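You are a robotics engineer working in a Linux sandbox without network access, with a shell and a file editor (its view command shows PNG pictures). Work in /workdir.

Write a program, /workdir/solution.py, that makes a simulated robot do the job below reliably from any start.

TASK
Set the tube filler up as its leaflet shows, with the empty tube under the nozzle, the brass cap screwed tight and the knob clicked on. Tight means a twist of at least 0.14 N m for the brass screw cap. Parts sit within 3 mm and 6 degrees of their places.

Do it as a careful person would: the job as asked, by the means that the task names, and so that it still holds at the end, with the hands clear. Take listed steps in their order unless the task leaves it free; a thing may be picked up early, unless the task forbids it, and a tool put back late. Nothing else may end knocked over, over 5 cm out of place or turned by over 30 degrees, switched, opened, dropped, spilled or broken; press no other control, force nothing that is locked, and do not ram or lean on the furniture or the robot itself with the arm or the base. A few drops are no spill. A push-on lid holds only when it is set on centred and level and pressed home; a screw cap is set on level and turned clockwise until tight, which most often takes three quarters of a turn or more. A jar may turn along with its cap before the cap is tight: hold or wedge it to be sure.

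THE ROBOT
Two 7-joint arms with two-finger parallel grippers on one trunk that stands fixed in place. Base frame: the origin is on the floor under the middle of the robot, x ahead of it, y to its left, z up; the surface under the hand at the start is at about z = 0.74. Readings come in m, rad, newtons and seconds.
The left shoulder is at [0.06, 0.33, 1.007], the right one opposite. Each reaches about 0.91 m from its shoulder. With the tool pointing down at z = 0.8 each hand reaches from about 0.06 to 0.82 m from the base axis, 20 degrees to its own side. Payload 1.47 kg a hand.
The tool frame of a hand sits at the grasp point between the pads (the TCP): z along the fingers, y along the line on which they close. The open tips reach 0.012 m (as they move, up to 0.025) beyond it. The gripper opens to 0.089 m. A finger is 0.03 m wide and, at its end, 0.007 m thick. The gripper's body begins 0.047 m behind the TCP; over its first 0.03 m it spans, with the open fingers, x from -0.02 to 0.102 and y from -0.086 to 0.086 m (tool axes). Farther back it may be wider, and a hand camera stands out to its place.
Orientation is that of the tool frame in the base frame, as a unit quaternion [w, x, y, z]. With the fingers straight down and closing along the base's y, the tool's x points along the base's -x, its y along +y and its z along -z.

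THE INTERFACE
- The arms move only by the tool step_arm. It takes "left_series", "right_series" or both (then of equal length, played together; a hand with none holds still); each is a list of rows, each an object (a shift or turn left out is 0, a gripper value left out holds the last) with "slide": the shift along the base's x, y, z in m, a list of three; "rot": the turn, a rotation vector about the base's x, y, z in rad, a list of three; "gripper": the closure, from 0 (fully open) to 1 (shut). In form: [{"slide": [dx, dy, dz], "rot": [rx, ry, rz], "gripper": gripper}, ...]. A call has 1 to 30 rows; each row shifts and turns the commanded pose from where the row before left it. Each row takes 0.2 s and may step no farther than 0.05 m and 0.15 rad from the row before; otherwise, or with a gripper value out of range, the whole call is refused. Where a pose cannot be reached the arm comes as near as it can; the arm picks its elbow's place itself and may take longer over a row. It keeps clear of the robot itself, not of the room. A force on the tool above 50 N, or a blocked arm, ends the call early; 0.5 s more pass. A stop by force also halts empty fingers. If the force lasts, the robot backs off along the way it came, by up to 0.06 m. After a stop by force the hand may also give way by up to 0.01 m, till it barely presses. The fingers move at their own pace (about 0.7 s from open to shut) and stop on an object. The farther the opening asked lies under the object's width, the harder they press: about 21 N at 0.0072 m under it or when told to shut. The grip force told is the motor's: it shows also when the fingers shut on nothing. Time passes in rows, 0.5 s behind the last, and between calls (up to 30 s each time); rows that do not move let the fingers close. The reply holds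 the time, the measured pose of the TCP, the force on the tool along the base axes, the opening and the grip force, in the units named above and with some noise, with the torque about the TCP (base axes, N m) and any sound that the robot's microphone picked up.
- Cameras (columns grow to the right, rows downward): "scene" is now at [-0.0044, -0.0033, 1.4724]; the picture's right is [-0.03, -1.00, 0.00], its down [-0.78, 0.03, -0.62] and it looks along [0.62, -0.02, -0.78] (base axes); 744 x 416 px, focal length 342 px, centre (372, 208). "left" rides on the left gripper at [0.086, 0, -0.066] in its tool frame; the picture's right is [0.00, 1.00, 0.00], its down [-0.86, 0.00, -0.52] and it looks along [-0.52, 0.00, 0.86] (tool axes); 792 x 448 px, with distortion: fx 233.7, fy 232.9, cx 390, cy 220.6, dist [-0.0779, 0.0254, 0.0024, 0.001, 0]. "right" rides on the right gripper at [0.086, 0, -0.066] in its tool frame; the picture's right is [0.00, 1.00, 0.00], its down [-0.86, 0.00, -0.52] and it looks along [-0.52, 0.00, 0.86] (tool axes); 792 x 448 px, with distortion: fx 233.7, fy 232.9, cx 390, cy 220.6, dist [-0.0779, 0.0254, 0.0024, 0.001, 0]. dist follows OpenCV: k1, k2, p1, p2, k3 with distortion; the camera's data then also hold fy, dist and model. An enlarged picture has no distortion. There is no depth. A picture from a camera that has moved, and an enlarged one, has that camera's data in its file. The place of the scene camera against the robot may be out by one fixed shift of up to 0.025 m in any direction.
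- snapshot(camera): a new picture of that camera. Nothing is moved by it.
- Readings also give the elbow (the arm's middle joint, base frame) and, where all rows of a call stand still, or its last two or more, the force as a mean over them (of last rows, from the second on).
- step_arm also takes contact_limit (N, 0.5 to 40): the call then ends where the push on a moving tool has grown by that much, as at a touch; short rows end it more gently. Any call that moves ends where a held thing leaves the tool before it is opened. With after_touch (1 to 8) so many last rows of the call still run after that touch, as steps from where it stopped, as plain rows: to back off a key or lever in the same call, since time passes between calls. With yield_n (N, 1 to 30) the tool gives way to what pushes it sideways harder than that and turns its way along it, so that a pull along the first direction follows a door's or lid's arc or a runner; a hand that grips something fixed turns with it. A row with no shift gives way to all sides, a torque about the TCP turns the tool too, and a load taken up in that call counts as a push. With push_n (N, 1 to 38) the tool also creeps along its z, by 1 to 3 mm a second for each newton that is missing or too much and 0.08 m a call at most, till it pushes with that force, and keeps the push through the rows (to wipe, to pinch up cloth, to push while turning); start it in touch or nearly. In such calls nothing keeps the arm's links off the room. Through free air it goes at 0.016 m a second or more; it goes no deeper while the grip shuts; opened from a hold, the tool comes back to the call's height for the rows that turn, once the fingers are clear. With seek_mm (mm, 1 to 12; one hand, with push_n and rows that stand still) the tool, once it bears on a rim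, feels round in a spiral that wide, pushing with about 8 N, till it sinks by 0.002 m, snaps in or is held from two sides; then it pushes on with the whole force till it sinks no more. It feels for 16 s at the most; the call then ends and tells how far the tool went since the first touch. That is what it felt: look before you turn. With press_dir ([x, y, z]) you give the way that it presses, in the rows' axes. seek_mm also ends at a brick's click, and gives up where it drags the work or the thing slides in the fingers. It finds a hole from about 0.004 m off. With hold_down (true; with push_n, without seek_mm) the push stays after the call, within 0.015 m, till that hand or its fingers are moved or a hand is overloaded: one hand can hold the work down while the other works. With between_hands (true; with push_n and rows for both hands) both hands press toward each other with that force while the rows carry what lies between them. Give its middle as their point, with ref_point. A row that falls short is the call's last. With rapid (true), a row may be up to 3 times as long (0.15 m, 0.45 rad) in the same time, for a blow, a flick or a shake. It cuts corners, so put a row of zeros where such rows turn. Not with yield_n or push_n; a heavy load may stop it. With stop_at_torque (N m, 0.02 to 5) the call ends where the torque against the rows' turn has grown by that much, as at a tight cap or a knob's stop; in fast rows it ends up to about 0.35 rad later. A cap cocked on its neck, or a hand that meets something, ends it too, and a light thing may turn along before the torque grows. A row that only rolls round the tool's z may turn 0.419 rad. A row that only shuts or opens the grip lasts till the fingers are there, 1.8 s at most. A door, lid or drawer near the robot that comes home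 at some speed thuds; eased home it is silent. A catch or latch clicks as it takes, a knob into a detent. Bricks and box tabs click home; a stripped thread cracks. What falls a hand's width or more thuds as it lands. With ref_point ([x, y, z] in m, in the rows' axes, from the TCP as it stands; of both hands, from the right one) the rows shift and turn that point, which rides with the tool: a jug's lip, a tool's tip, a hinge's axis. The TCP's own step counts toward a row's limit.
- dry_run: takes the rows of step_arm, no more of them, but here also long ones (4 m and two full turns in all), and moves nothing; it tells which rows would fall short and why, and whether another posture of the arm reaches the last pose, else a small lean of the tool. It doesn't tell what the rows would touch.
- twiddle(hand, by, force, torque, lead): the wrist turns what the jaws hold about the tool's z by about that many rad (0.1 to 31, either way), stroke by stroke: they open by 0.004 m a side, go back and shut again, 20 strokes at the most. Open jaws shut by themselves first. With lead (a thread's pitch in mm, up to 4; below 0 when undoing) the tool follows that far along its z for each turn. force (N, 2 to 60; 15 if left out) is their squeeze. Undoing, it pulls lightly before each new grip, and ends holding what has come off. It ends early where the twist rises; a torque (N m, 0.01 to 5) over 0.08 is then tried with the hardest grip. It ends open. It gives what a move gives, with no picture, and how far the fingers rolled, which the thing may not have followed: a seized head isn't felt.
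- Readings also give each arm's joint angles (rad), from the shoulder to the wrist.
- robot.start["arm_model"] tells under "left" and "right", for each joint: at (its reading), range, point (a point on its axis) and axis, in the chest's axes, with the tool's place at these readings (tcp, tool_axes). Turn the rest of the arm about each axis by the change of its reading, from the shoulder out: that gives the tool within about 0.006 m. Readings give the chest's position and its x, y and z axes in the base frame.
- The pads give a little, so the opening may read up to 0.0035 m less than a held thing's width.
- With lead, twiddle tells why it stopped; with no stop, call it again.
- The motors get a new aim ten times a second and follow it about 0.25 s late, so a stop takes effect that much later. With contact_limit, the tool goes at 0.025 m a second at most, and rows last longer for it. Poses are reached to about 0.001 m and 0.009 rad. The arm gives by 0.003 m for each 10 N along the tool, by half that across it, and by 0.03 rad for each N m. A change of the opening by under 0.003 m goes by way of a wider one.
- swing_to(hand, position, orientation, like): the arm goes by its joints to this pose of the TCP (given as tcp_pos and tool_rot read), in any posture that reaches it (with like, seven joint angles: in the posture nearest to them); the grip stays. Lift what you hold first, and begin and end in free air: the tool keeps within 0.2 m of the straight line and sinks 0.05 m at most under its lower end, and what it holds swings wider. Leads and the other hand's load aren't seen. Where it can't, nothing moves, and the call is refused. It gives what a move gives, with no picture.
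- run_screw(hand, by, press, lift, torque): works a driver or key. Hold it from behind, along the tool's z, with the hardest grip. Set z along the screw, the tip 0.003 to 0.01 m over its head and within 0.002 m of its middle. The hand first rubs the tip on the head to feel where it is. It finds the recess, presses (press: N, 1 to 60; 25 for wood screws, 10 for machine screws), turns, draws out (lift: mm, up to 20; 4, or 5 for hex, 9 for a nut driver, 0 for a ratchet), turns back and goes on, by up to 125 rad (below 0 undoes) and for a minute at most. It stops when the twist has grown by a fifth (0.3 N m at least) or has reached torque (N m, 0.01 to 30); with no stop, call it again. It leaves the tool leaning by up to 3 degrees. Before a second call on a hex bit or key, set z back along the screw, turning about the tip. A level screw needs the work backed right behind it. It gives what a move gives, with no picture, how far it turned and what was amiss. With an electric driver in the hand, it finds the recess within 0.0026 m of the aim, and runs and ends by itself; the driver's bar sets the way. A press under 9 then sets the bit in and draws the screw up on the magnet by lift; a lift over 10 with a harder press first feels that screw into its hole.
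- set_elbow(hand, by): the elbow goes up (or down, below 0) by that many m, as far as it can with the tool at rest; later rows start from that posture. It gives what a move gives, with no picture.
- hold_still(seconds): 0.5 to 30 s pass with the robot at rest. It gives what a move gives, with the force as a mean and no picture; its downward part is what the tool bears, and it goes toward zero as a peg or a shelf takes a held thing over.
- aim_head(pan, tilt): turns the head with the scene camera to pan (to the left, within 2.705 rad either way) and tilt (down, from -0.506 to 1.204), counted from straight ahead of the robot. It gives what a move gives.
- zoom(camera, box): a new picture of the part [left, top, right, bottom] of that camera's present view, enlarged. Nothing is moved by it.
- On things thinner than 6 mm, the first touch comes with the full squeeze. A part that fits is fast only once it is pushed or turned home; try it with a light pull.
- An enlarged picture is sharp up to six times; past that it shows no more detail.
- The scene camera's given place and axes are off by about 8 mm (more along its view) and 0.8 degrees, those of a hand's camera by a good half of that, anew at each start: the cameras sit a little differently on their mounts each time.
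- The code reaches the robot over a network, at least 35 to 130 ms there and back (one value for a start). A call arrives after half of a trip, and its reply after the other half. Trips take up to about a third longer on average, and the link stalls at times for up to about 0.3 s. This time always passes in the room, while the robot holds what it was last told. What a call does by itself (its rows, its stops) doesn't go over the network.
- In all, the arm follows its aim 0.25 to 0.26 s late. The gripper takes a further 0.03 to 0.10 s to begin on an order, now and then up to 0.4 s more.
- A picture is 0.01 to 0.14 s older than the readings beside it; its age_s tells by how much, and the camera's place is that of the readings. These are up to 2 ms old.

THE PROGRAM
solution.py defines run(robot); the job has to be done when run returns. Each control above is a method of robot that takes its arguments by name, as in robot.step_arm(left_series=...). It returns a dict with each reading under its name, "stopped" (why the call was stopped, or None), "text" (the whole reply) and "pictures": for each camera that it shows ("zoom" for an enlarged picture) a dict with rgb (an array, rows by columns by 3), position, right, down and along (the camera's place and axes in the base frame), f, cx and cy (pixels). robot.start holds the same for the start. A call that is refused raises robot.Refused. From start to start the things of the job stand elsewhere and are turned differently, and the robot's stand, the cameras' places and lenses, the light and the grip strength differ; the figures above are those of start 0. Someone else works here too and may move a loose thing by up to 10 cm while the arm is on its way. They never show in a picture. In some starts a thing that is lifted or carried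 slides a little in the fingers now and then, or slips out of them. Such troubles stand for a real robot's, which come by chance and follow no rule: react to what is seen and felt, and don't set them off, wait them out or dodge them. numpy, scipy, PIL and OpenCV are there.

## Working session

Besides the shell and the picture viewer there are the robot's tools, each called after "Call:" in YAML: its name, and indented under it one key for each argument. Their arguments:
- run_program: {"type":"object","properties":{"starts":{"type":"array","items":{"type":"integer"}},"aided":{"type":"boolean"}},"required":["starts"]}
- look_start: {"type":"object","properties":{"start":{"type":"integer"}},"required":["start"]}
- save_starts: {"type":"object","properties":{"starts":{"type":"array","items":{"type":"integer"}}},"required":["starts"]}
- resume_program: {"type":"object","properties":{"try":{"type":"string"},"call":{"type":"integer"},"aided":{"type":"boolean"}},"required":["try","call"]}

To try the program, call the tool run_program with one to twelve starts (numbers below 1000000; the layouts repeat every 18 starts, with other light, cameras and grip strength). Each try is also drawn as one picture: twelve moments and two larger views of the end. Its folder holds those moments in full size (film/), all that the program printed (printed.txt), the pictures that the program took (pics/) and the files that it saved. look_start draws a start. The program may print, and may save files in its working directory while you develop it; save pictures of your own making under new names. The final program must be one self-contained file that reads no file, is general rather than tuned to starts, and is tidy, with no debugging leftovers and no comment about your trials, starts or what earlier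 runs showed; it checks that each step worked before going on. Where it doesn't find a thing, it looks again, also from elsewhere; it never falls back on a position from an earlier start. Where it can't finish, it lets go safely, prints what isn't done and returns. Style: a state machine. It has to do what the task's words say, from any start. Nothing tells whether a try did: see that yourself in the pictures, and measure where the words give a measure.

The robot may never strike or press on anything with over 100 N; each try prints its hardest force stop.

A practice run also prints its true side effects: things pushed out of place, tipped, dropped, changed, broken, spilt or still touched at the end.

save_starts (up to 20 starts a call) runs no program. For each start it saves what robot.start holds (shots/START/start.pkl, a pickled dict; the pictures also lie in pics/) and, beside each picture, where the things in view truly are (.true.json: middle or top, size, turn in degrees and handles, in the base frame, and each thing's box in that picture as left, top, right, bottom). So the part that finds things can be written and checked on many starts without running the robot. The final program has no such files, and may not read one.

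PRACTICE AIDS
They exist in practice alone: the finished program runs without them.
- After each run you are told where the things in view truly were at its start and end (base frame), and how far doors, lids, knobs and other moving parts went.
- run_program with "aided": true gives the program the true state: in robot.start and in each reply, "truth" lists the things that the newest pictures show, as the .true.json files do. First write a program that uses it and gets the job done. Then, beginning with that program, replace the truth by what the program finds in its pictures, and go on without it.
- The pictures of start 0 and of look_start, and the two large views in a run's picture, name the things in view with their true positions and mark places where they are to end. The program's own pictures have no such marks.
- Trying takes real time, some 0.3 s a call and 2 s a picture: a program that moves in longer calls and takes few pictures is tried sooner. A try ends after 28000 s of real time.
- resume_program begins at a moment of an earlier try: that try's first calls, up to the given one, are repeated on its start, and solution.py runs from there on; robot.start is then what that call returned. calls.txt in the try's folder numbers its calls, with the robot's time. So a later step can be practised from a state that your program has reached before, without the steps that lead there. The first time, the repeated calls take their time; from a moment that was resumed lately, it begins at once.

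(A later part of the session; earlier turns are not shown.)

```bash
cd /workdir && cat src/c_motion.py src/d_plan.py
```

```text
# ---------------------------------------------------------------- moving

STEP, TURN_STEP = 0.03, 0.11


class Trouble(Exception):
    """A step did not go as planned."""


class Kinematics:
    """The joints of one arm, to tell which poses it reaches with its elbow up."""

    def __init__(self, model, chest):
        self.at, self.range = np.array(model["at"]), np.array(model["range"])
        self.points = placed(np.array(model["point"]), chest)
        self.axes = unit(model["axis"]) @ chest[1].T
        axes = Rotation.from_matrix(np.array(model["tool_axes"]).T).as_matrix()
        self.tool = compose(chest, (np.array(model["tcp"]), axes))
        self.shoulder = self.points[0]

    def chain(self, q):
        """The tool's pose, and each joint's place and axis."""
        pose, points, axes = (np.zeros(3), np.eye(3)), [], []
        for point, axis, angle in zip(self.points, self.axes, q - self.at):
            R = turn(axis * angle)
            points.append(pose[0] + pose[1] @ point)
            axes.append(pose[1] @ axis)
            pose = compose(pose, (point - R @ point, R))
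        return compose(pose, self.tool), np.array(points), np.array(axes)

    def forearm(self, q):
        """Points along the forearm; none where there are no joint angles."""
        return () if q is None else np.linspace(*self.chain(q)[1][[5, 3]], 5)[:4]

    def solve_near(self, pose, q, free=(0, 1, 2, 3, 4, 5, 6)):
        """Joint angles near q for this tool pose, with the elbow not stretched; or None."""
        if length(pose[0] - WRIST * pose[1][:, 2] - self.shoulder) > 0.74:
            return None
        q, free = q.copy(), list(free)
        for _ in range(30):
            (p, R), points, axes = self.chain(q)
            miss = np.r_[pose[0] - p, 0.3 * rotvec(pose[1] @ R.T)]
            if length(miss) < 2e-4:
                return q if q[3] > 0.6 else None
            J = np.c_[np.cross(axes, p - points), 0.3 * axes][free].T
            step = J.T @ np.linalg.solve(J @ J.T + 2e-4 * np.eye(6), miss)
            q[free] += step * min(1, 0.5 / np.abs(step).max())
        return None

    def solve(self, pose):
        """Joint angles for this tool pose, well within their ranges and not across the chest; or None."""
        out = pose[0] - 0.17 * pose[1][:, 2] - self.shoulder
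        bearing = np.arctan2(out[1], out[0])
        if bearing * np.sign(self.shoulder[1]) < -1.1:
            return None
        q = np.array([self.axes[0, 2] * bearing, 0.3, 0, 1.5, 0, 1.2, 0])
        (_, R), _, axes = self.chain(q)
        x, y, z, w = Rotation.from_matrix(R.T @ pose[1]).as_quat()
        q[6] = np.sign(axes[6] @ R[:, 2]) * wrap(2 * np.arctan2(z, w))
        q = self.solve_near(pose, q, free=(0, 1, 3, 4, 5, 6))
        if q is None:
            return None
        q[[4, 6]] = wrap(q[[4, 6]])
        inside = np.all((q > self.range[:, 0] + 0.25) & (q < self.range[:, 1] - 0.25))
        return q if inside and q[3] > 0.65 and q[5] > 0.25 else None


def line(a, b):
    """A straight path: it gives the tool's pose for t from 0 to 1."""
    return lambda t: between(a, b, t)


def strides(poses, step, turn_step):
    """How many steps it is from each pose to the next."""
    return [1e-9 + max(length(b[0] - a[0]) / step, length(rotvec(b[1] @ a[1].T)) / turn_step)
            for a, b in zip(poses, poses[1:])]


def paces(path, step, turn_step):
    """Into how many even steps a path has to be cut."""
    return int(np.ceil(8 * max(strides([path(t) for t in np.linspace(0, 1, 9)], step, turn_step))))


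def stations(path):
    """Poses along a path, close enough together to check the room on it."""
    return [path(t) for t in np.linspace(0, 1, paces(path, 0.02, 0.2) + 1)]


def through(poses):
    """A path through these poses at an even pace."""
    marks = np.cumsum([0] + strides(poses, STEP, TURN_STEP))

    def path(t):
        at = np.interp(t * marks[-1], marks, np.arange(len(poses)))
        i = min(int(at), len(poses) - 2)
        return between(poses[i], poses[i + 1], at - i)

    return path


class Body:
    """The robot's arms and cameras, with the latest readings."""

    def __init__(self, robot):
        self.robot = robot
        self.readings = robot.start
        chest = np.array(robot.start["chest position"]), np.array(robot.start["chest axes"]).T
        self.arms = {hand: Kinematics(robot.start["arm_model"][hand], chest) for hand in SIDE}
        self.lenses = dict(robot.start["pictures"])
        self.mounts = {camera: np.zeros(6) for camera in self.lenses}
        self.carried = {}
        self.heard = ""
        self.settled = False

    def call(self, name, **arguments):
        try:
            reply = getattr(self.robot, name)(**arguments)
        except self.robot.Refused as reason:
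            raise Trouble(f"{name} was refused: {reason}") from None
        if "left_tcp_pos" in reply:
            self.readings = reply
            self.heard += str(reply.get("heard", ""))
            self.settled = name == "hold_still"
            for hand, part in list(self.carried.items()):
                if not self.grips(hand, part):
                    del self.carried[hand]
                    raise Trouble(f"the {part.name} slipped out of the {hand} hand")
        return reply

    def rest(self):
        if not self.settled:
            self.call("hold_still", seconds=0.5)

    def pose(self, hand):
        w, x, y, z = self.readings[hand + "_tool_rot"]
        return np.array(self.readings[hand + "_tcp_pos"]), Rotation.from_quat([x, y, z, w]).as_matrix()

    def gap(self, hand):
        return self.readings[hand + "_finger_gap"]

    def grips(self, hand, part):
        return -4.5 * MM < self.gap(hand) - part.width < 3 * MM

    def squeezes(self, hand):
        return self.readings[hand + "_grasp_force"] > 2

    def clicked(self):
        return "snap" in self.heard or "click" in self.heard

    def joints(self, hand):
        return np.array(self.readings[hand + "_joint angles"])

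    def weight(self, hand):
        """What the hand bears, in N."""
        return -self.call("hold_still", seconds=3.0)[hand + "_mean force"][2]

    def rows(self, hand, rows, **options):
        """Plays the rows; returns why they were stopped, or None."""
        for i in range(0, len(rows), 30):
            stopped = self.call("step_arm", **{hand + "_series": rows[i:i + 30]}, **options)["stopped"]
            if stopped:
                return stopped
        return None

    def grip(self, hand, gap):
        self.carried.pop(hand, None)
        self.rows(hand, [{"gripper": float(np.clip(1 - gap / FULL_GAP, 0, 1))}])

    def follow(self, hand, path, step=STEP, **options):
        n = paces(path, step, TURN_STEP)
        t = np.r_[0.3, np.arange(1, n + 1) - 0.15, n] / n if n > 2 else np.arange(1, n + 1) / n
        poses = [self.pose(hand)] + [path(s) for s in t]
        return self.rows(hand, [{"slide": (b[0] - a[0]).tolist(), "rot": rotvec(b[1] @ a[1].T).tolist()}
                                for a, b in zip(poses, poses[1:])], **options)

    def glide(self, hand, goal, step=STEP, **options):
        return self.follow(hand, line(self.pose(hand), goal), step, **options)

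    def feel(self, hand, goal, limit):
        """Goes slowly toward the goal; tells whether a touch of this force came first."""
        return "force" in (self.glide(hand, goal, 0.004, contact_limit=limit) or "")

    def miss(self, hand, goal):
        p, R = self.pose(hand)
        return max(length(goal[0] - p), 0.08 * length(rotvec(goal[1] @ R.T)))

    def move(self, hand, goal):
        """Glides through free air to the goal, and makes sure of being there."""
        for _ in range(4):
            if self.miss(hand, goal) < 4 * MM:
                return
            self.expect_free(hand, self.glide(hand, goal))
        raise Trouble(f"the {hand} hand does not reach its aim")

    def travel(self, hand, paths, room):
        """Follows the paths; by feel where they leave little room."""
        caution = {"contact_limit": 4} if room < 0.012 else {}
        for path in paths:
            if self.miss(hand, path(1)) > 2 * MM:
                self.expect_free(hand, self.follow(hand, path, **caution))
                if self.miss(hand, path(1)) > 0.03:
                    raise Trouble(f"the {hand} hand fell short on its way")
                self.move(hand, path(1))

    @staticmethod
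    def expect_free(hand, stopped):
        if stopped and "held thing" not in stopped:
            raise Trouble(f"the {hand} hand was {stopped}")

    def swing(self, hand, goal):
        """Goes to the goal by the joints, which brings the arm into its elbow-up posture."""
        x, y, z, w = Rotation.from_matrix(goal[1]).as_quat()
        self.call("swing_to", hand=hand, position=goal[0].tolist(), orientation=[w, x, y, z],
                  like=self.arms[hand].solve(goal).tolist())
        self.move(hand, goal)

    def aim_head(self, pan, tilt):
        self.call("aim_head", pan=pan, tilt=tilt)
        self.rest()
        self.lenses["scene"] = self.call("snapshot", camera="scene")["pictures"]["scene"]

    def camera_pose(self, camera, picture):
        if camera in SIDE:
            return compose(self.pose(camera), HAND_CAMERA)
        axes = np.array([picture[k] for k in ("right", "down", "along")]).T
        return np.array(picture["position"]), Rotation.from_matrix(axes).as_matrix()

    def framing(self, camera, points, margin):
        """The part of the camera's view that takes in these points, with a margin round them."""
        lens = self.lenses[camera]
        size = np.array(lens["rgb"].shape[1::-1])
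        points = np.vstack([np.asarray(points) + margin * np.array(d) for d in product((-1, 1), (-1, 1), (0,))])
        uv = View(lens, self.camera_pose(camera, lens), self.mounts[camera]).project(points)
        low, high = np.clip(uv.min(0), 0, size), np.clip(uv.max(0), 0, size)
        half = size * max(((high - low) / size).max(), 1 / 6) / 2
        middle = np.clip((low + high) / 2, half, size - half)
        return np.round(np.r_[middle - half, middle + half]).astype(int).tolist()

    def look(self, camera, points, margin=0.0):
        """An enlarged picture of these points."""
        if camera in SIDE:
            self.rest()
        return self.zoom(camera, self.framing(camera, points, margin))

    def zoom(self, camera, box):
        picture = self.call("zoom", camera=camera, box=box)["pictures"]["zoom"]
        blockers = [(fingers(self.gap(camera)) + HAND_BODY, self.pose(camera))] if camera in SIDE else []
        return View(picture, self.camera_pose(camera, picture), self.mounts[camera], blockers)


# ---------------------------------------------------------------- planning

@dataclass
class Grasp:
    """held is the part's pose in the tool frame, and taken what that was when the fingers closed;
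    opening is the gap between the fingers beforehand."""
    hand: str
    tool: tuple
    held: tuple
    opening: float
    merit: float
    kind: tuple = ()
    taken: tuple = ()


def holding(part, yaw, pitch, bite, aside=0.0):
    """The tool's pose in the part's frame; yaw and pitch count from a grip straight from above."""
    R = spin(yaw) @ turn([0, pitch, 0]) @ DOWN
    return UP * part.grip - R @ [aside, 0, finger_reach(part.width) - bite], R


def backed_off(tool):
    return shifted(tool, -tool[1][:, 2] * 0.05 + UP * 0.02)


def lean_cost(lean):
    return 14 * abs(lean) + 8 * lean ** 2


def posture_cost(q):
    return 4 * max(abs(q[6]) - 2.2, 0) + 4 * max(abs(q[4]) - 2.2, 0) + 5 * max(1.0 - q[3], 0) + 8 * max(0.6 - q[5], 0)


class Room:
    """Where the things stand, and how much room that leaves for a hand."""

    def __init__(self, body):
        self.body = body
        self.where = {}
        self.clutter = np.zeros((0, 3))

    def seat(self, part):
        return shifted(self.where[BASE], UP * part.seat)

    def blockers(self, without=None):
        return [(thing.solids, pose) for thing, pose in self.where.items() if thing is not without]

    def cloud(self, without=None, near=None):
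        points = np.vstack([self.clutter] + [placed(thing.skin, pose) for thing, pose in self.where.items()
                                             if thing is not without])
        return points if near is None else points[np.linalg.norm(points - near, axis=1) < 0.36]

    def above_table(self, tool, gap):
        """How far the finger tips, and the rest of the hand, are from the table."""
        return [(np.vstack([b.corners for b in blocks]) @ tool[1][2]).min() + tool[0][2] - TABLE_Z
                for blocks in (fingers(gap), HAND_BODY + CAMERA_BODY)]

    def clearance(self, cloud, tool, gap, forearm=()):
        """The least distance of the hand from the cloud, up to 3 cm; -1 where it would meet the table."""
        tips, rest = self.above_table(tool, gap)
        if tips < 1.2 * MM or rest < 8 * MM:
            return -1
        x, y, z = tool[1].T @ (cloud - tool[0]).T
        near = (x > -0.09) & (x < 0.15) & (abs(y) < 0.12) & (z < 0.06)
        x, y, z, least = x[near], abs(y[near]), z[near], 0.03
        for block in fingers(gap)[:4] + HAND_BODY + CAMERA_BODY:
            low, high = block.low - least, block.high + least
            near = (z > low[2]) & (z < high[2]) & (x > low[0]) & (x < high[0]) & (y > low[1]) & (y < high[1])
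            if near.any():
                least = min(least, block.distance(np.stack([x[near], y[near], z[near]], 1)).min())
        for centre in forearm:
            high = cloud[cloud[:, 2] > centre[2] - 0.09]
            least = min(least, centre[2] - TABLE_Z - 0.07, np.linalg.norm(high - centre, axis=1).min(initial=1) - 0.06)
        return least

    def leeway(self, hand, tool, cloud, load):
        """The clearance of the arm and its load (part, held) at a tool pose."""
        arm = self.body.arms[hand]
        wrist_low = tool[0][2] - WRIST * tool[1][2, 2] < TABLE_Z + 0.3
        least = self.clearance(cloud, tool, self.body.gap(hand), arm.forearm(arm.solve(tool)) if wrist_low else ())
        if load:
            part, pose = load[0], compose(tool, load[1])
            points = placed(cloud, invert(pose))
            least = min(least, part.lowest(pose) - TABLE_Z,
                        part.box.distance(points[part.box.inside(points, 0.03)]).min(initial=1))
        return least

    def passage(self, hand, path, cloud, load):
        return min(self.leeway(hand, tool, cloud, load) for tool in stations(path))

    def lowered(self, hand, path, floor, cloud, load):
        """The path let down toward a floor as far as the things below allow, with one hump at the most."""
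        poses, levels = stations(path), []
        for pose in poses:
            while pose[0][2] > floor + 0.01 and self.leeway(hand, shifted(pose, -UP * 0.015), cloud, load) > 0.025:
                pose = shifted(pose, -UP * 0.015)
            levels.append(pose[0][2])
        levels = ndimage.grey_dilation(levels, structure=-0.04 * np.maximum(abs(np.arange(-8, 9)) - 1, 0))
        levels = np.minimum(np.maximum.accumulate(levels), np.maximum.accumulate(levels[::-1])[::-1])
        return through([shifted(pose, UP * min(z - pose[0][2], 0)) for pose, z in zip(poses, levels)])

    def raised(self, hand, pose, q, level):
        """The pose lifted to a level and drawn back as far as the reach asks, with its joint angles."""
        arm = self.body.arms[hand]
        back = unit((arm.shoulder - pose[0]) * (1, 1, 0))
        for by in np.arange(0, 0.2, 0.015):
            high = shifted(pose, UP * max(level - pose[0][2], 0) + back * by)
            joints = arm.solve_near(high, q)
            if joints is not None:
                return high, joints
        return pose, q

    def way(self, hand, goal, load=None):
        """Paths that lead straight up, across and straight down to the goal; and the room on them.

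        A load is carried as low as the things on the bench allow."""
        arm, start = self.body.arms[hand], self.body.pose(hand)
        cloud, q_goal = self.cloud(), arm.solve(goal)
        if q_goal is None:
            raise Trouble(f"the aim is out of the {hand} hand's reach")
        at_ends = min(self.leeway(hand, end, cloud, load) for end in (start, goal))

        def by_way_of(across):
            paths = [line(start, across(0)), across, line(across(1), goal)]
            rise, cross, sink = (self.passage(hand, path, cloud, load) for path in paths)
            return paths, min(cross, min(rise, sink) + max(0.015, 0.025 - at_ends))

        paths, room = None, 0
        for level in np.arange(max(start[0][2], goal[0][2]), 1.22, 0.03):
            q_up = self.raised(hand, start, self.body.joints(hand), level)[1]
            q_down = self.raised(hand, goal, q_goal, level)[1]
            higher = by_way_of(lambda t, a=q_up, b=q_down: arm.chain(a + (b - a) * t)[0])
            if higher[1] > room + 2 * MM:
                paths, room = higher
            if room > 0.022:
                break
        if not paths:
            raise Trouble(f"there is no clear way for the {hand} hand")
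        if load:
            low = by_way_of(self.lowered(hand, paths[1], min(start[0][2], goal[0][2]), cloud, load))
            if low[1] > min(room - MM, 0.02):
                return low
        return paths, room

    def vantage(self, hand, target, distance, yaw, lean=0.0):
        """A tool pose whose camera faces the target, leaning outward as far as the reach asks; or None."""
        arm, cloud = self.body.arms[hand], self.cloud()
        outward = np.cross(unit((target - arm.shoulder) * (1, 1, 0)), UP)
        for farther, more in product((0, 0.03, 0.06, 0.1, 0.15), (0, 0.15, 0.3, 0.45, 0.6)):
            R = turn(outward * (lean + more)) @ spin(yaw) @ DOWN
            tool = target - R @ (HAND_CAMERA[1][:, 2] * (distance + farther) + HAND_CAMERA[0]), R
            q = arm.solve(tool)
            if q is not None and self.clearance(cloud, tool, FULL_GAP, arm.forearm(q)) > 0.02:
                return tool
        return None

    def outlooks(self, points, distance, without=None):
        """Up to two (hand, tool pose) for near and unhidden views of these points from different sides."""
        target, found = points.mean(0), []
        for hand, yaw in product(SIDE, np.arange(0, 2 * np.pi, np.pi / 4)):
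            tool = self.vantage(hand, target, distance, yaw)
            if tool is not None:
                eye = compose(tool, HAND_CAMERA)[0]
                behind = np.any([hidden(points, eye, *blocker, 0) for blocker in self.blockers(without)], axis=0)
                cost = behind.mean() + 3 * length(eye - target) + 0.2 * length(tool[0] - self.body.arms[hand].shoulder)
                found.append((cost, hand, tool, unit(eye - target)))
        if not found:
            return []
        first = min(found, key=lambda f: f[0])
        second = min(found, key=lambda f: f[0] - min(angle_between(f[3], first[3]), 0.95) + 0.1 * (f[1] != first[1]))
        return [first[1:3], second[1:3]][:1 + (second is not first)]

    def approach(self, hand, part, relative, cloud):
        """The grasp at this tool pose in the part's frame, if the hand gets there."""
        arm, tool = self.body.arms[hand], compose(self.where[part], relative)
        over = backed_off(tool)
        if self.above_table(tool, part.width)[0] < 1.2 * MM:
            return None
        options = [(min(self.clearance(cloud, between(tool, over, t), part.width + spare) for t in (0, 0.3, 0.6, 1)),
                    spare) for spare in (0.018, 0.009)]
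        room, spare = max(options, key=lambda o: min(o[0], 0.012) + 0.25 * o[1])
        q = arm.solve(tool) if room > 1.5 * MM else None
        high = None if q is None else arm.solve(over)
        if high is None or np.abs(high - q).max() > 0.9:
            return None
        if self.clearance(cloud, tool, part.width, arm.forearm(q)) < MM:
            return None
        merit = ((min(room, 0.012) + 0.25 * spare) / MM - lean_cost(angle_between(tool[1][:, 2], -UP))
                 - posture_cost(q) - posture_cost(high) - 0.5 * abs(abs(q[6]) - 1.4)
                 - 3 * length(tool[0] - arm.shoulder))
        return Grasp(hand, tool, invert(relative), part.width + spare, merit)

    def grasps(self, part, lean):
        """The grasps of the part where it is that lean by so much (above 0: the camera is on the high side)."""
        pose = self.where[part]
        cloud, up, tilt = self.cloud(part, pose[0]), pose[1][2], tilt_of(pose)
        first = np.arctan2(up[1], up[0]) if np.sin(tilt) > 0.02 else -yaw_of(pose[1])
        for yaw in first + np.arange(0, 2 * np.pi, np.pi / 12) if part.round else (np.pi / 2, -np.pi / 2):
            if part.round and abs(np.sin(yaw - first) * np.sin(tilt)) > 0.55:
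                continue
            pitch = wrap(np.arctan2(np.sin(tilt) * np.cos(yaw - first), np.cos(tilt)) + lean)
            asides = (0, 8 * MM, -8 * MM) if abs(np.sin(pitch)) + abs(lean) > 0.1 else (0,)
            for hand in SIDE:
                if self.body.arms[hand].solve(compose(pose, holding(part, yaw, pitch, 0))) is None:
                    continue
                for bite, aside in product(part.bites, asides):
                    relative = holding(part, yaw, pitch, bite, aside)
                    palm = HAND_BODY[0].distance(placed(part.skin, invert(relative))).min()
                    grasp = self.approach(hand, part, relative, cloud) if palm > 4 * MM else None
                    if grasp:
                        grasp.merit += 0.9 * bite / MM - 0.15 * abs(aside) / MM
                        grasp.kind = hand, round(pitch, 2), bite, aside, 0 if part.round else yaw
                        yield grasp

    def placing(self, hand, part, held, goal, drop, any_turn):
        """The best (merit, pose of the part) for lowering it by drop onto the goal; or None."""
        arm, cloud = self.body.arms[hand], self.cloud(part, goal[0])
        across = compose(goal, invert(held))[1][:, 1]
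        square = yaw_of(self.where[BASE][1]) - np.arctan2(across[1], across[0]) if any_turn else 0
        middle, best = part.middle(goal), None
        for angle in square + np.arange(0, 2 * np.pi, np.pi / 12 if any_turn else np.pi):
            pose = middle + spin(angle) @ (goal[0] - middle), spin(angle) @ goal[1]
            tool = compose(pose, invert(held))
            room = min(self.clearance(cloud, tool, part.width) + 0.5 * MM,
                       self.clearance(cloud, tool, part.width + 0.012))
            q = arm.solve(tool) if room > 1.2 * MM else None
            high = None if q is None else arm.solve(shifted(tool, UP * drop))
            if high is None or np.abs(high - q).max() > 0.9:
                continue
            room = min(room, self.clearance(cloud, shifted(tool, UP * drop / 2), part.width + 0.012),
                       self.clearance(cloud, backed_off(tool), part.width + 0.012, arm.forearm(q)))
            eye = compose(tool, HAND_CAMERA)[0] + UP * drop
            unseen = hidden(placed(part.core, pose) + UP * drop, eye, POSTS, self.where[BASE], 3 * MM).mean()
            merit = (min(room, 0.008) / MM - lean_cost(angle_between(tool[1][:, 2], -UP)) - posture_cost(q)
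                     - posture_cost(high) - 0.4 * abs(q[6] - self.body.joints(hand)[6]) - 12 * unseen)
            if room > 1.2 * MM and (best is None or merit > best[0]):
                best = merit, pose
        return best

    def fitting(self, hand, part, held):
        """The best (merit, pose of the part) for fitting it as it is held; or None."""
        if angle_between(held[1][:, 2], -UP) > 1.3:
            return None
        return self.placing(hand, part, held, self.seat(part), part.entry - part.seat + HOVER, part.round)

    def staging(self, hand, part, held, tilts):
        """The best (merit, pose of the part) for resting it on a free spot, at the least of these tilts; or None."""
        spots = lattice((0.38, 0.58), (-0.3, 0.45), 0.04)
        cloud = self.cloud(part)[::3, :2]
        free = np.array([np.linalg.norm(cloud - spot[:2], axis=1).min() for spot in spots])
        appeal = np.minimum(free, 0.14) - 0.3 * np.linalg.norm(spots - (0.46, 0.12 * SIDE[hand], 0), axis=1)
        hinge = unit(held[1][1] * (1, 1, 0))
        for tilt in tilts:
            found = []
            for i, sign in product(np.argsort(-appeal)[:9:4], (1, -1) if np.sin(tilt) > 0.1 else (1,)):
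                goal = shifted(part.resting(turn(hinge * sign * tilt), TABLE_Z), spots[i])
                tool = compose(goal, invert(held))
                if free[i] > part.radius + 0.04 and tool[1][2, 2] < -0.15:
                    found.append(self.placing(hand, part, held, goal, 0.03, True))
            if any(found):
                merit, pose = max(filter(None, found), key=lambda f: f[0])
                return merit - 40 * tilt, pose
        return None

    def plan(self, part, failed):
        """The best grasp for fitting the part, else for resting it more upright or more in the open; or None.

        failed lists the tool's rotations in grasps that did not work."""
        tilt = tilt_of(self.where[part])
        tilts = part.rests[part.rests < tilt + 0.9]
        leans = sorted(np.r_[-0.55, np.arange(-0.45, 1.4, 0.15)].round(2), key=abs)
        grasps = lru_cache(lambda lean: sorted(self.grasps(part, lean), key=lambda g: -g.merit))
        for onward, slack in ((lambda g: self.fitting(g.hand, part, g.held), 0.16 + tilt / 2),
                              (lambda g: self.staging(g.hand, part, g.held, tilts), 0.16 + tilt)):
            best, outcomes, limit = (-np.inf, None), {}, np.inf
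            for lean in leans:
                if abs(lean) > limit or best[0] > 17 + 0.9 * part.bites[0] / MM:
                    break
                for grasp in grasps(lean):
                    merit = grasp.merit - 6 * sum(max(1 - length(rotvec(grasp.tool[1].T @ R)), 0) for R in failed)
                    if merit + 8 > best[0] and grasp.kind not in outcomes:
                        outcomes[grasp.kind] = onward(grasp)
                    if outcomes.get(grasp.kind) and merit + outcomes[grasp.kind][0] > best[0]:
                        best, limit = (merit + outcomes[grasp.kind][0], grasp), min(limit, abs(lean) + slack)
            if best[1]:
                return best[1]
        return None

    def cap_grasps(self):
        """The best pair of grasps: a nearly level one to hold the barrel, and one from above to turn the cap."""
        yaws, pairs = np.arange(0, 2 * np.pi, np.pi / 12), []
        for holder, turner in (("left", "right"), ("right", "left")):
            near = self.cloud(BARREL, self.where[BARREL][0])
            holds = [self.approach(holder, BARREL, holding(BARREL, yaw, 0.1 - np.pi / 2, 15 * MM, -6 * MM), near)
                     for yaw in yaws]
            holds = [g for g in holds if g and g.tool[1][0, 2] > -0.1 and g.tool[1][1, 2] * SIDE[holder] < -0.3]
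            near = self.cloud(CAP, self.where[CAP][0])
            turns = [self.approach(turner, CAP, holding(CAP, yaw, 0, CAP.bites[0]), near) for yaw in yaws]
            if holds and any(turns):
                pairs.append([max(filter(None, grasps), key=lambda g: g.merit) for grasps in (holds, turns)])
        return max(pairs, key=lambda pair: pair[0].merit + pair[1].merit, default=None)
```

```bash
cd /workdir && sed -n 1,380p src/e_job.py
```

```text
# ---------------------------------------------------------------- the job

SEEN = 0.38
CLEARLY_SEEN = 0.52
MAX_SETBACKS = 12


def parked(hand):
    return np.array([0.28, 0.52 * SIDE[hand], 1.02]), spin(SIDE[hand] * np.pi / 2) @ DOWN


def overlap(a, pose_a, b, pose_b):
    """Whether a good share of thing a would be inside thing b."""
    inner = placed(placed(a.core, pose_a), invert(pose_b))
    return np.mean(np.any([solid.inside(inner, 3 * MM) for solid in b.solids], axis=0)) > 0.3


def clashes(thing, pose, others):
    return any(overlap(thing, pose, *other) or overlap(*other, thing, pose)
               for other in others if other[0] not in (thing, BATTENS))


class Job:
    """The state machine. Each state is a method that returns the next state, or None at the end."""

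    def __init__(self, robot):
        self.body = Body(robot)
        self.room = Room(self.body)
        self.calibrated = {}
        self.bench_box = None
        self.earlier_view = None
        self.earlier_places = {}
        self.last_view = None
        self.fitted = []
        self.upset = set()
        self.cap_turned = 0.0
        self.cap_tight = False
        self.knob_clicked = False
        self.part = None
        self.leads = None
        self.grasp = None
        self.goal = None
        self.failed_grasps = []
        self.failed_state = None
        self.setbacks = Counter()

    def run(self):
        state = self.find_base
        while state:
            try:
                state = state()
            except Trouble as trouble:
                print(f"{state.__name__}: {trouble}")
                self.failed_state = state
                self.setbacks[self.part] += 1
                state = self.recover if self.setbacks[self.part] < MAX_SETBACKS else self.give_up

    # ---- states: getting ready

    def find_base(self):
        for hand in SIDE:
            self.body.swing(hand, parked(hand))
        for pan, tilt in ((0, 0.92), (0.35, 0.92), (-0.35, 0.92), (0, 0.7), (0, 1.1)):
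            self.body.aim_head(pan, tilt)
            corners = list(product((0.25, 0.88), (-0.42, 0.48), (TABLE_Z, TABLE_Z + 0.06)))
            self.bench_box = self.body.framing("scene", corners, 0)
            view = self.overview()
            found = search(view, BASE, BASE.stances(TABLE_Z, [0]), WORK_AREA, keep=2)
            if found and found[0][0] > 0.35:
                self.room.where[BASE] = found[0][1]
                self.locate(view, [RACK, *PARTS])
                return self.calibrate
        raise Trouble("the filler's base is not to be seen")

    def calibrate(self):
        """Finds how the cameras sit on their mounts, from pictures of the base."""
        body, room = self.body, self.room
        for hand in SIDE:
            if hand not in self.calibrated:
                self.calibrated[hand] = self.calibrate_hand(hand)
        left, right = self.calibrated.values()
        if length(left[0] - right[0]) > 1.5 * MM:
            self.calibrated = {}
            raise Trouble("the hand cameras disagree on the base's place")
        base = room.where[BASE] = (left[0] + right[0]) / 2, right[1]
        view = self.overview()
        found = search(view, BASE, [(UP * TABLE_Z, base[1])], around(base[0], 0.07), keep=1)
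        if not found or found[0][0] < 0.3:
            raise Trouble("the head camera does not show the base")
        body.mounts["scene"][:3] += (base[0] - found[0][1][0]) @ view.R
        view.remount(body.mounts["scene"])
        self.locate(view, [RACK, *PARTS])
        if YOKE in room.where:
            room.where[BATTENS] = shifted(room.where[YOKE], -UP * YOKE_STAND)
        self.earlier_view, self.earlier_places = view, dict(room.where)
        return self.choose

    # ---- states: finding and taking a part

    def choose(self):
        """Takes up the leaflet's next step."""
        if CAP in self.fitted and not self.cap_tight:
            return self.tighten
        part = next((p for p in PARTS if p not in self.fitted), None)
        if part is not self.part:
            self.part, self.failed_grasps = part, []
        return self.survey if part else self.finish

    def survey(self):
        """Looks whether the loose things still stand where they stood."""
        room, view = self.room, self.overview()
        self.locate(view, [thing for thing in (RACK, *PARTS) if thing not in (TUBE, *self.fitted, *self.upset)
                           and not self.still_there(view, thing)])
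        room.clutter = clutter(view, room.where)
        if self.part not in room.where:
            return self.look_for
        if self.part in self.upset:
            return self.study
        self.earlier_view, self.earlier_places = view, dict(room.where)
        return self.examine

    def examine(self):
        """Looks from above the planned grasp whether the part stands as expected."""
        body, room, part = self.body, self.room, self.part
        believed = room.where[part]
        grasp = room.plan(part, self.failed_grasps)
        if not grasp:
            return self.study
        body.grip(grasp.hand, grasp.opening)
        self.go(grasp.hand, backed_off(grasp.tool))
        pose = self.confirm(body.look(grasp.hand, placed(part.skin[::7], believed), 0.025), believed)
        if pose:
            room.where[part] = pose
            self.grasp = room.approach(grasp.hand, part, invert(grasp.held), room.cloud(part, pose[0]))
            return self.take if self.grasp else self.plan_grasp
        self.locate(self.overview(), [RACK if part is TUBE else part])
        if length(room.where.setdefault(part, believed)[0] - believed[0]) > 0.015:
            self.setbacks[part] += 1
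            return self.examine if self.setbacks[part] < MAX_SETBACKS else self.give_up
        return self.study

    def look_for(self):
        """Takes up the next place where the missing part may lie."""
        self.room.where.pop(self.part, None)
        self.leads = self.leads or self.likely_places()
        pose = next(self.leads, None)
        if pose is None:
            self.leads = None
            self.setbacks[self.part] += MAX_SETBACKS // 3
            raise Trouble(f"the {self.part.name} is nowhere to be seen")
        self.room.where[self.part] = pose
        return self.study

    def study(self):
        """Looks at the part from two sides, to tell how it lies."""
        body, room, part = self.body, self.room, self.part
        self.upset.add(part)
        believed, views = room.where[part], []
        points = placed(part.skin[::15], believed)
        for hand, tool in room.outlooks(points, 0.17, part):
            if body.gap(hand) < FULL_GAP - 5 * MM:
                body.grip(hand, FULL_GAP)
            self.go(hand, tool)
            views.append(body.look(hand, points, 0.035))
        pose = self.recognise(views, believed) if views else None
        if pose is None:
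            return self.look_for
        room.where[part], self.leads = pose, None
        room.clutter = clutter(self.last_view, room.where)
        if self.in_place(pose) and (part is not KNOB or self.knob_clicked):
            return self.accept
        return self.plan_grasp

    def plan_grasp(self):
        room, part = self.room, self.part
        self.grasp = room.plan(part, self.failed_grasps)
        if not self.grasp:
            room.clutter = room.clutter[np.linalg.norm(room.clutter - part.middle(room.where[part]), axis=1) > 0.06]
            self.grasp = room.plan(part, self.failed_grasps)
        if not self.grasp:
            raise Trouble(f"there is no way to grasp the {part.name}")
        return self.take

    def take(self):
        """Grasps the part and lifts it clear of what it stands on or in."""
        body, room, part, grasp = self.body, self.room, self.part, self.grasp
        self.failed_grasps.append(grasp.tool[1])
        self.reach_round(part, grasp)
        self.upset.add(part)
        body.grip(grasp.hand, part.width - SQUEEZE)
        body.rest()
        if not body.grips(grasp.hand, part):
            raise Trouble(f"the fingers did not close on the {part.name}")
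        self.failed_grasps.pop()
        self.knob_clicked = False
        tool, pose = body.pose(grasp.hand), room.where.pop(part)
        held = compose(invert(tool), pose)
        grasp.taken = grasp.held = shifted(held, placed(UP * part.grip, held) * (0, -1, 0))
        grasp.tool = tool
        body.carried[grasp.hand] = part
        on_filler = length((pose[0] - room.where[BASE][0])[:2]) < 0.015
        rise = max(TABLE_Z + part.entry + 0.01 - pose[0][2], 0.01) if on_filler else 0.04
        if body.feel(grasp.hand, room.raised(grasp.hand, tool, body.joints(grasp.hand), tool[0][2] + rise)[0], 15):
            self.failed_grasps.append(tool[1])
            raise Trouble(f"the {part.name} does not come free")
        return self.carry

    # ---- states: fitting a part

    def carry(self):
        """Brings the part over its place, and looks how it sits in the fingers."""
        room, part, grasp = self.room, self.part, self.grasp
        for _ in range(3):
            fitting = room.fitting(grasp.hand, part, grasp.held)
            if not fitting:
                return self.put_aside
            over = shifted(fitting[1], UP * (part.entry - part.seat + HOVER))
            self.go(grasp.hand, compose(over, invert(grasp.held)))
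            before = grasp.held
            self.goal = shifted(fitting[1], self.sight())
            if length(grasp.held[1] - before[1]) < 0.08:
                return self.insert
        raise Trouble(f"the {part.name} keeps turning in the fingers")

    def insert(self):
        """Lowers the part till it rests in its place; where it does not go in, feels round for the opening."""
        body, part, hand = self.body, self.part, self.grasp.hand
        body.heard = ""
        for radius in (1.6 * MM, 3 * MM):
            aim = self.goal
            beside = [shifted(aim, spin(k * np.pi / 3) @ (radius, 0, 0)) for k in range(6)]
            if self.probe(aim) or self.seek(radius) or any(self.probe(goal) for goal in beside):
                return self.press_on if part is KNOB else self.release
            body.feel(hand, self.tool_at(part.entry - part.seat + HOVER), 15)
            self.goal = shifted((self.room.seat(part)[0], aim[1]), self.sight())
        self.failed_grasps.append(self.grasp.tool[1])
        raise Trouble(f"the {part.name} does not go into its place")

    def press_on(self):
        """Makes sure of the knob: by its click, or else by the piston coming along on a light pull."""
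        body, hand = self.body, self.grasp.hand
        for force in (8, 16, 25):
            if not body.clicked():
                body.rows(hand, [{}] * 8, push_n=force, press_dir=[0, 0, -1])
            if body.clicked():
                self.knob_clicked = True
            else:
                body.feel(hand, self.tool_at(0.008), 10)
                fast = body.weight(hand) > 0.7
                self.knob_clicked = self.lower() and fast
            if self.knob_clicked:
                return self.release
        raise Trouble("the knob does not click on")

    def release(self):
        """Lets go, and looks whether the part stays in its place."""
        body, room, part, hand = self.body, self.room, self.part, self.grasp.hand
        room.where[part] = self.goal
        self.let_go(hand)
        view = body.look(hand, placed(part.skin[::7], self.goal), 0.02)
        others = room.blockers(part)
        pose = settle([view], part, self.goal, [2 * MM] * 3 + [0.02, 0.02, 0.02 * (not part.round)], 2 * MM, others)
        return self.accept if score(view, part, pose, others) > 0.3 and self.in_place(pose) else self.study

    def accept(self):
        self.room.where[self.part] = self.room.seat(self.part)
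        self.fitted.append(self.part)
        self.park_both()
        return self.choose

    def put_aside(self):
        """Rests the part on a free spot, as upright as this grasp allows, or else where it was; to take it anew."""
        body, room, part, grasp = self.body, self.room, self.part, self.grasp
        staging = room.staging(grasp.hand, part, grasp.held, part.rests)
        goal = staging[1] if staging else compose(grasp.tool, grasp.taken)
        self.go(grasp.hand, compose(shifted(goal, UP * 0.03), invert(grasp.held)))
        self.sight()
        body.feel(grasp.hand, compose(shifted(goal, -UP * 0.01), invert(grasp.held)), 3)
        room.where[part] = compose(body.pose(grasp.hand), grasp.held)
        self.let_go(grasp.hand)
        self.setbacks[part] += 1
        return self.study if self.setbacks[part] < MAX_SETBACKS else self.give_up

    def tighten(self):
        """Screws the cap tight while the other hand keeps the barrel from turning along."""
        body, room = self.body, self.room
        self.fitted.remove(CAP)
        pair = room.cap_grasps()
        if not pair:
            raise Trouble("the hands cannot both get at the barrel and the cap")
        hold, screw = pair
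        self.reach_round(BARREL, hold, look=False)
        body.grip(hold.hand, BARREL.width - SQUEEZE)
        body.rest()
        if not body.grips(hold.hand, BARREL):
            raise Trouble("the fingers did not close on the barrel")
        self.reach_round(CAP, screw, look=False)
        stops = 0
        for _ in range(7):
            reply = body.call("twiddle", hand=screw.hand, by=5.0, force=20, torque=CAP_TORQUE, lead=THREAD_PITCH_MM)
            self.cap_turned += reply["fingers rolled"]
            stops = stops + 1 if "torque asked" in (reply["stopped"] or "") else 0
            if stops == 2:
                break
        view = body.look(screw.hand, placed(CAP.skin[::7], room.where[CAP]), 0.012)
        halfway = shifted(room.where[BASE], UP * (CAP_TIGHT + CAP.seat) / 2)
        seen = settle([view], CAP, halfway, [MM, MM, 3 * MM, 0, 0, 0], 3 * MM, room.blockers(CAP))
        sunk = room.seat(CAP)[0][2] - seen[0][2]
        room.where[CAP] = shifted(room.seat(CAP), -UP * sunk)
        fed = self.cap_turned / (2 * np.pi) * THREAD_PITCH_MM * MM
        self.cap_tight = stops == 2 and (sunk + fed) / 2 > 0.6 * (CAP.seat - CAP_TIGHT)
        if stops == 2 and not self.cap_tight:
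            body.call("twiddle", hand=screw.hand, by=-self.cap_turned - 0.5, force=30, lead=-THREAD_PITCH_MM)
        for hand in (screw.hand, hold.hand):
            self.let_go(hand)
            self.park(hand)
        if not self.cap_tight:
            self.cap_turned = 0.0
            raise Trouble("the cap did not come tight on its seat")
        self.fitted.append(CAP)
        return self.choose

    # ---- states: ending

    def recover(self):
        """Gets the hands empty and clear, to go on from there."""
        if self.failed_state in (self.study, self.look_for):
            self.room.where.pop(self.part, None)
        if self.body.carried and self.failed_state not in (self.take, self.put_aside, self.recover):
            return self.put_aside
        if BASE not in self.room.where:
            return self.find_base
        for hand in self.steepest_first():
            self.clear(hand)
        return self.choose if self.part else self.calibrate

    def give_up(self):
        for hand in self.steepest_first():
            try:
                self.clear(hand)
            except Trouble as trouble:
                print(f"clearing the {hand} hand: {trouble}")
        undone = [f"fitting the {part.name}" for part in PARTS if part not in self.fitted]
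        print("Not done:", ", ".join(undone + ["tightening the cap"] * (not self.cap_tight)))

    def finish(self):
        print("Done: all parts are fitted, the cap is tight and the knob is clicked on.")

    # ---- seeing things

    def overview(self):
        """A picture of the bench from the head camera, with the arms out of the way."""
        self.park_both()
        self.last_view = self.body.zoom("scene", self.bench_box)
        return self.last_view

    def calibrate_hand(self, hand):
        """Sets the hand camera's mount from three views of the base; returns the base's pose."""
        body, room = self.body, self.room
        body.mounts[hand] = np.zeros(6)
        views, sightings = [], []
        for yaw, lean in ((0.3, 0), (1.9, 0.3), (3.1, 0), (1.1, 0.15), (2.5, 0.15), (-0.6, 0)):
            base = room.where[BASE]
            tool = room.vantage(hand, base[0] + UP * 0.04, 0.225, SIDE[hand] * yaw, lean) if len(views) < 3 else None
            if tool is None:
                continue
            self.go(hand, tool)
            view = body.look(hand, placed(BASE.skin[::20], base), 0.02 if views or self.calibrated else 0.04)
            stances = [(UP * (TABLE_Z + dz), base[1] @ spin(angle))
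                       for angle in (-0.04, 0, 0.04) for dz in np.linspace(-0.024, 0.024, 9)]
            poses = [settle([view], BASE, pose, [3 * MM] * 3 + [0.01] * 3, 4 * MM)
                     for _, pose in search(view, BASE, stances, around(base[0], 0.05), keep=2)]
            pose = max(poses, key=lambda p: score(view, BASE, p), default=None)
            if pose and score(view, BASE, pose) > CLEARLY_SEEN:
                views.append(view)
                sightings.append(pose[0])
                room.where[BASE] = pose[0] * (1, 1, 0) + UP * TABLE_Z, spin(yaw_of(pose[1]))
        if len(views) < 3:
```

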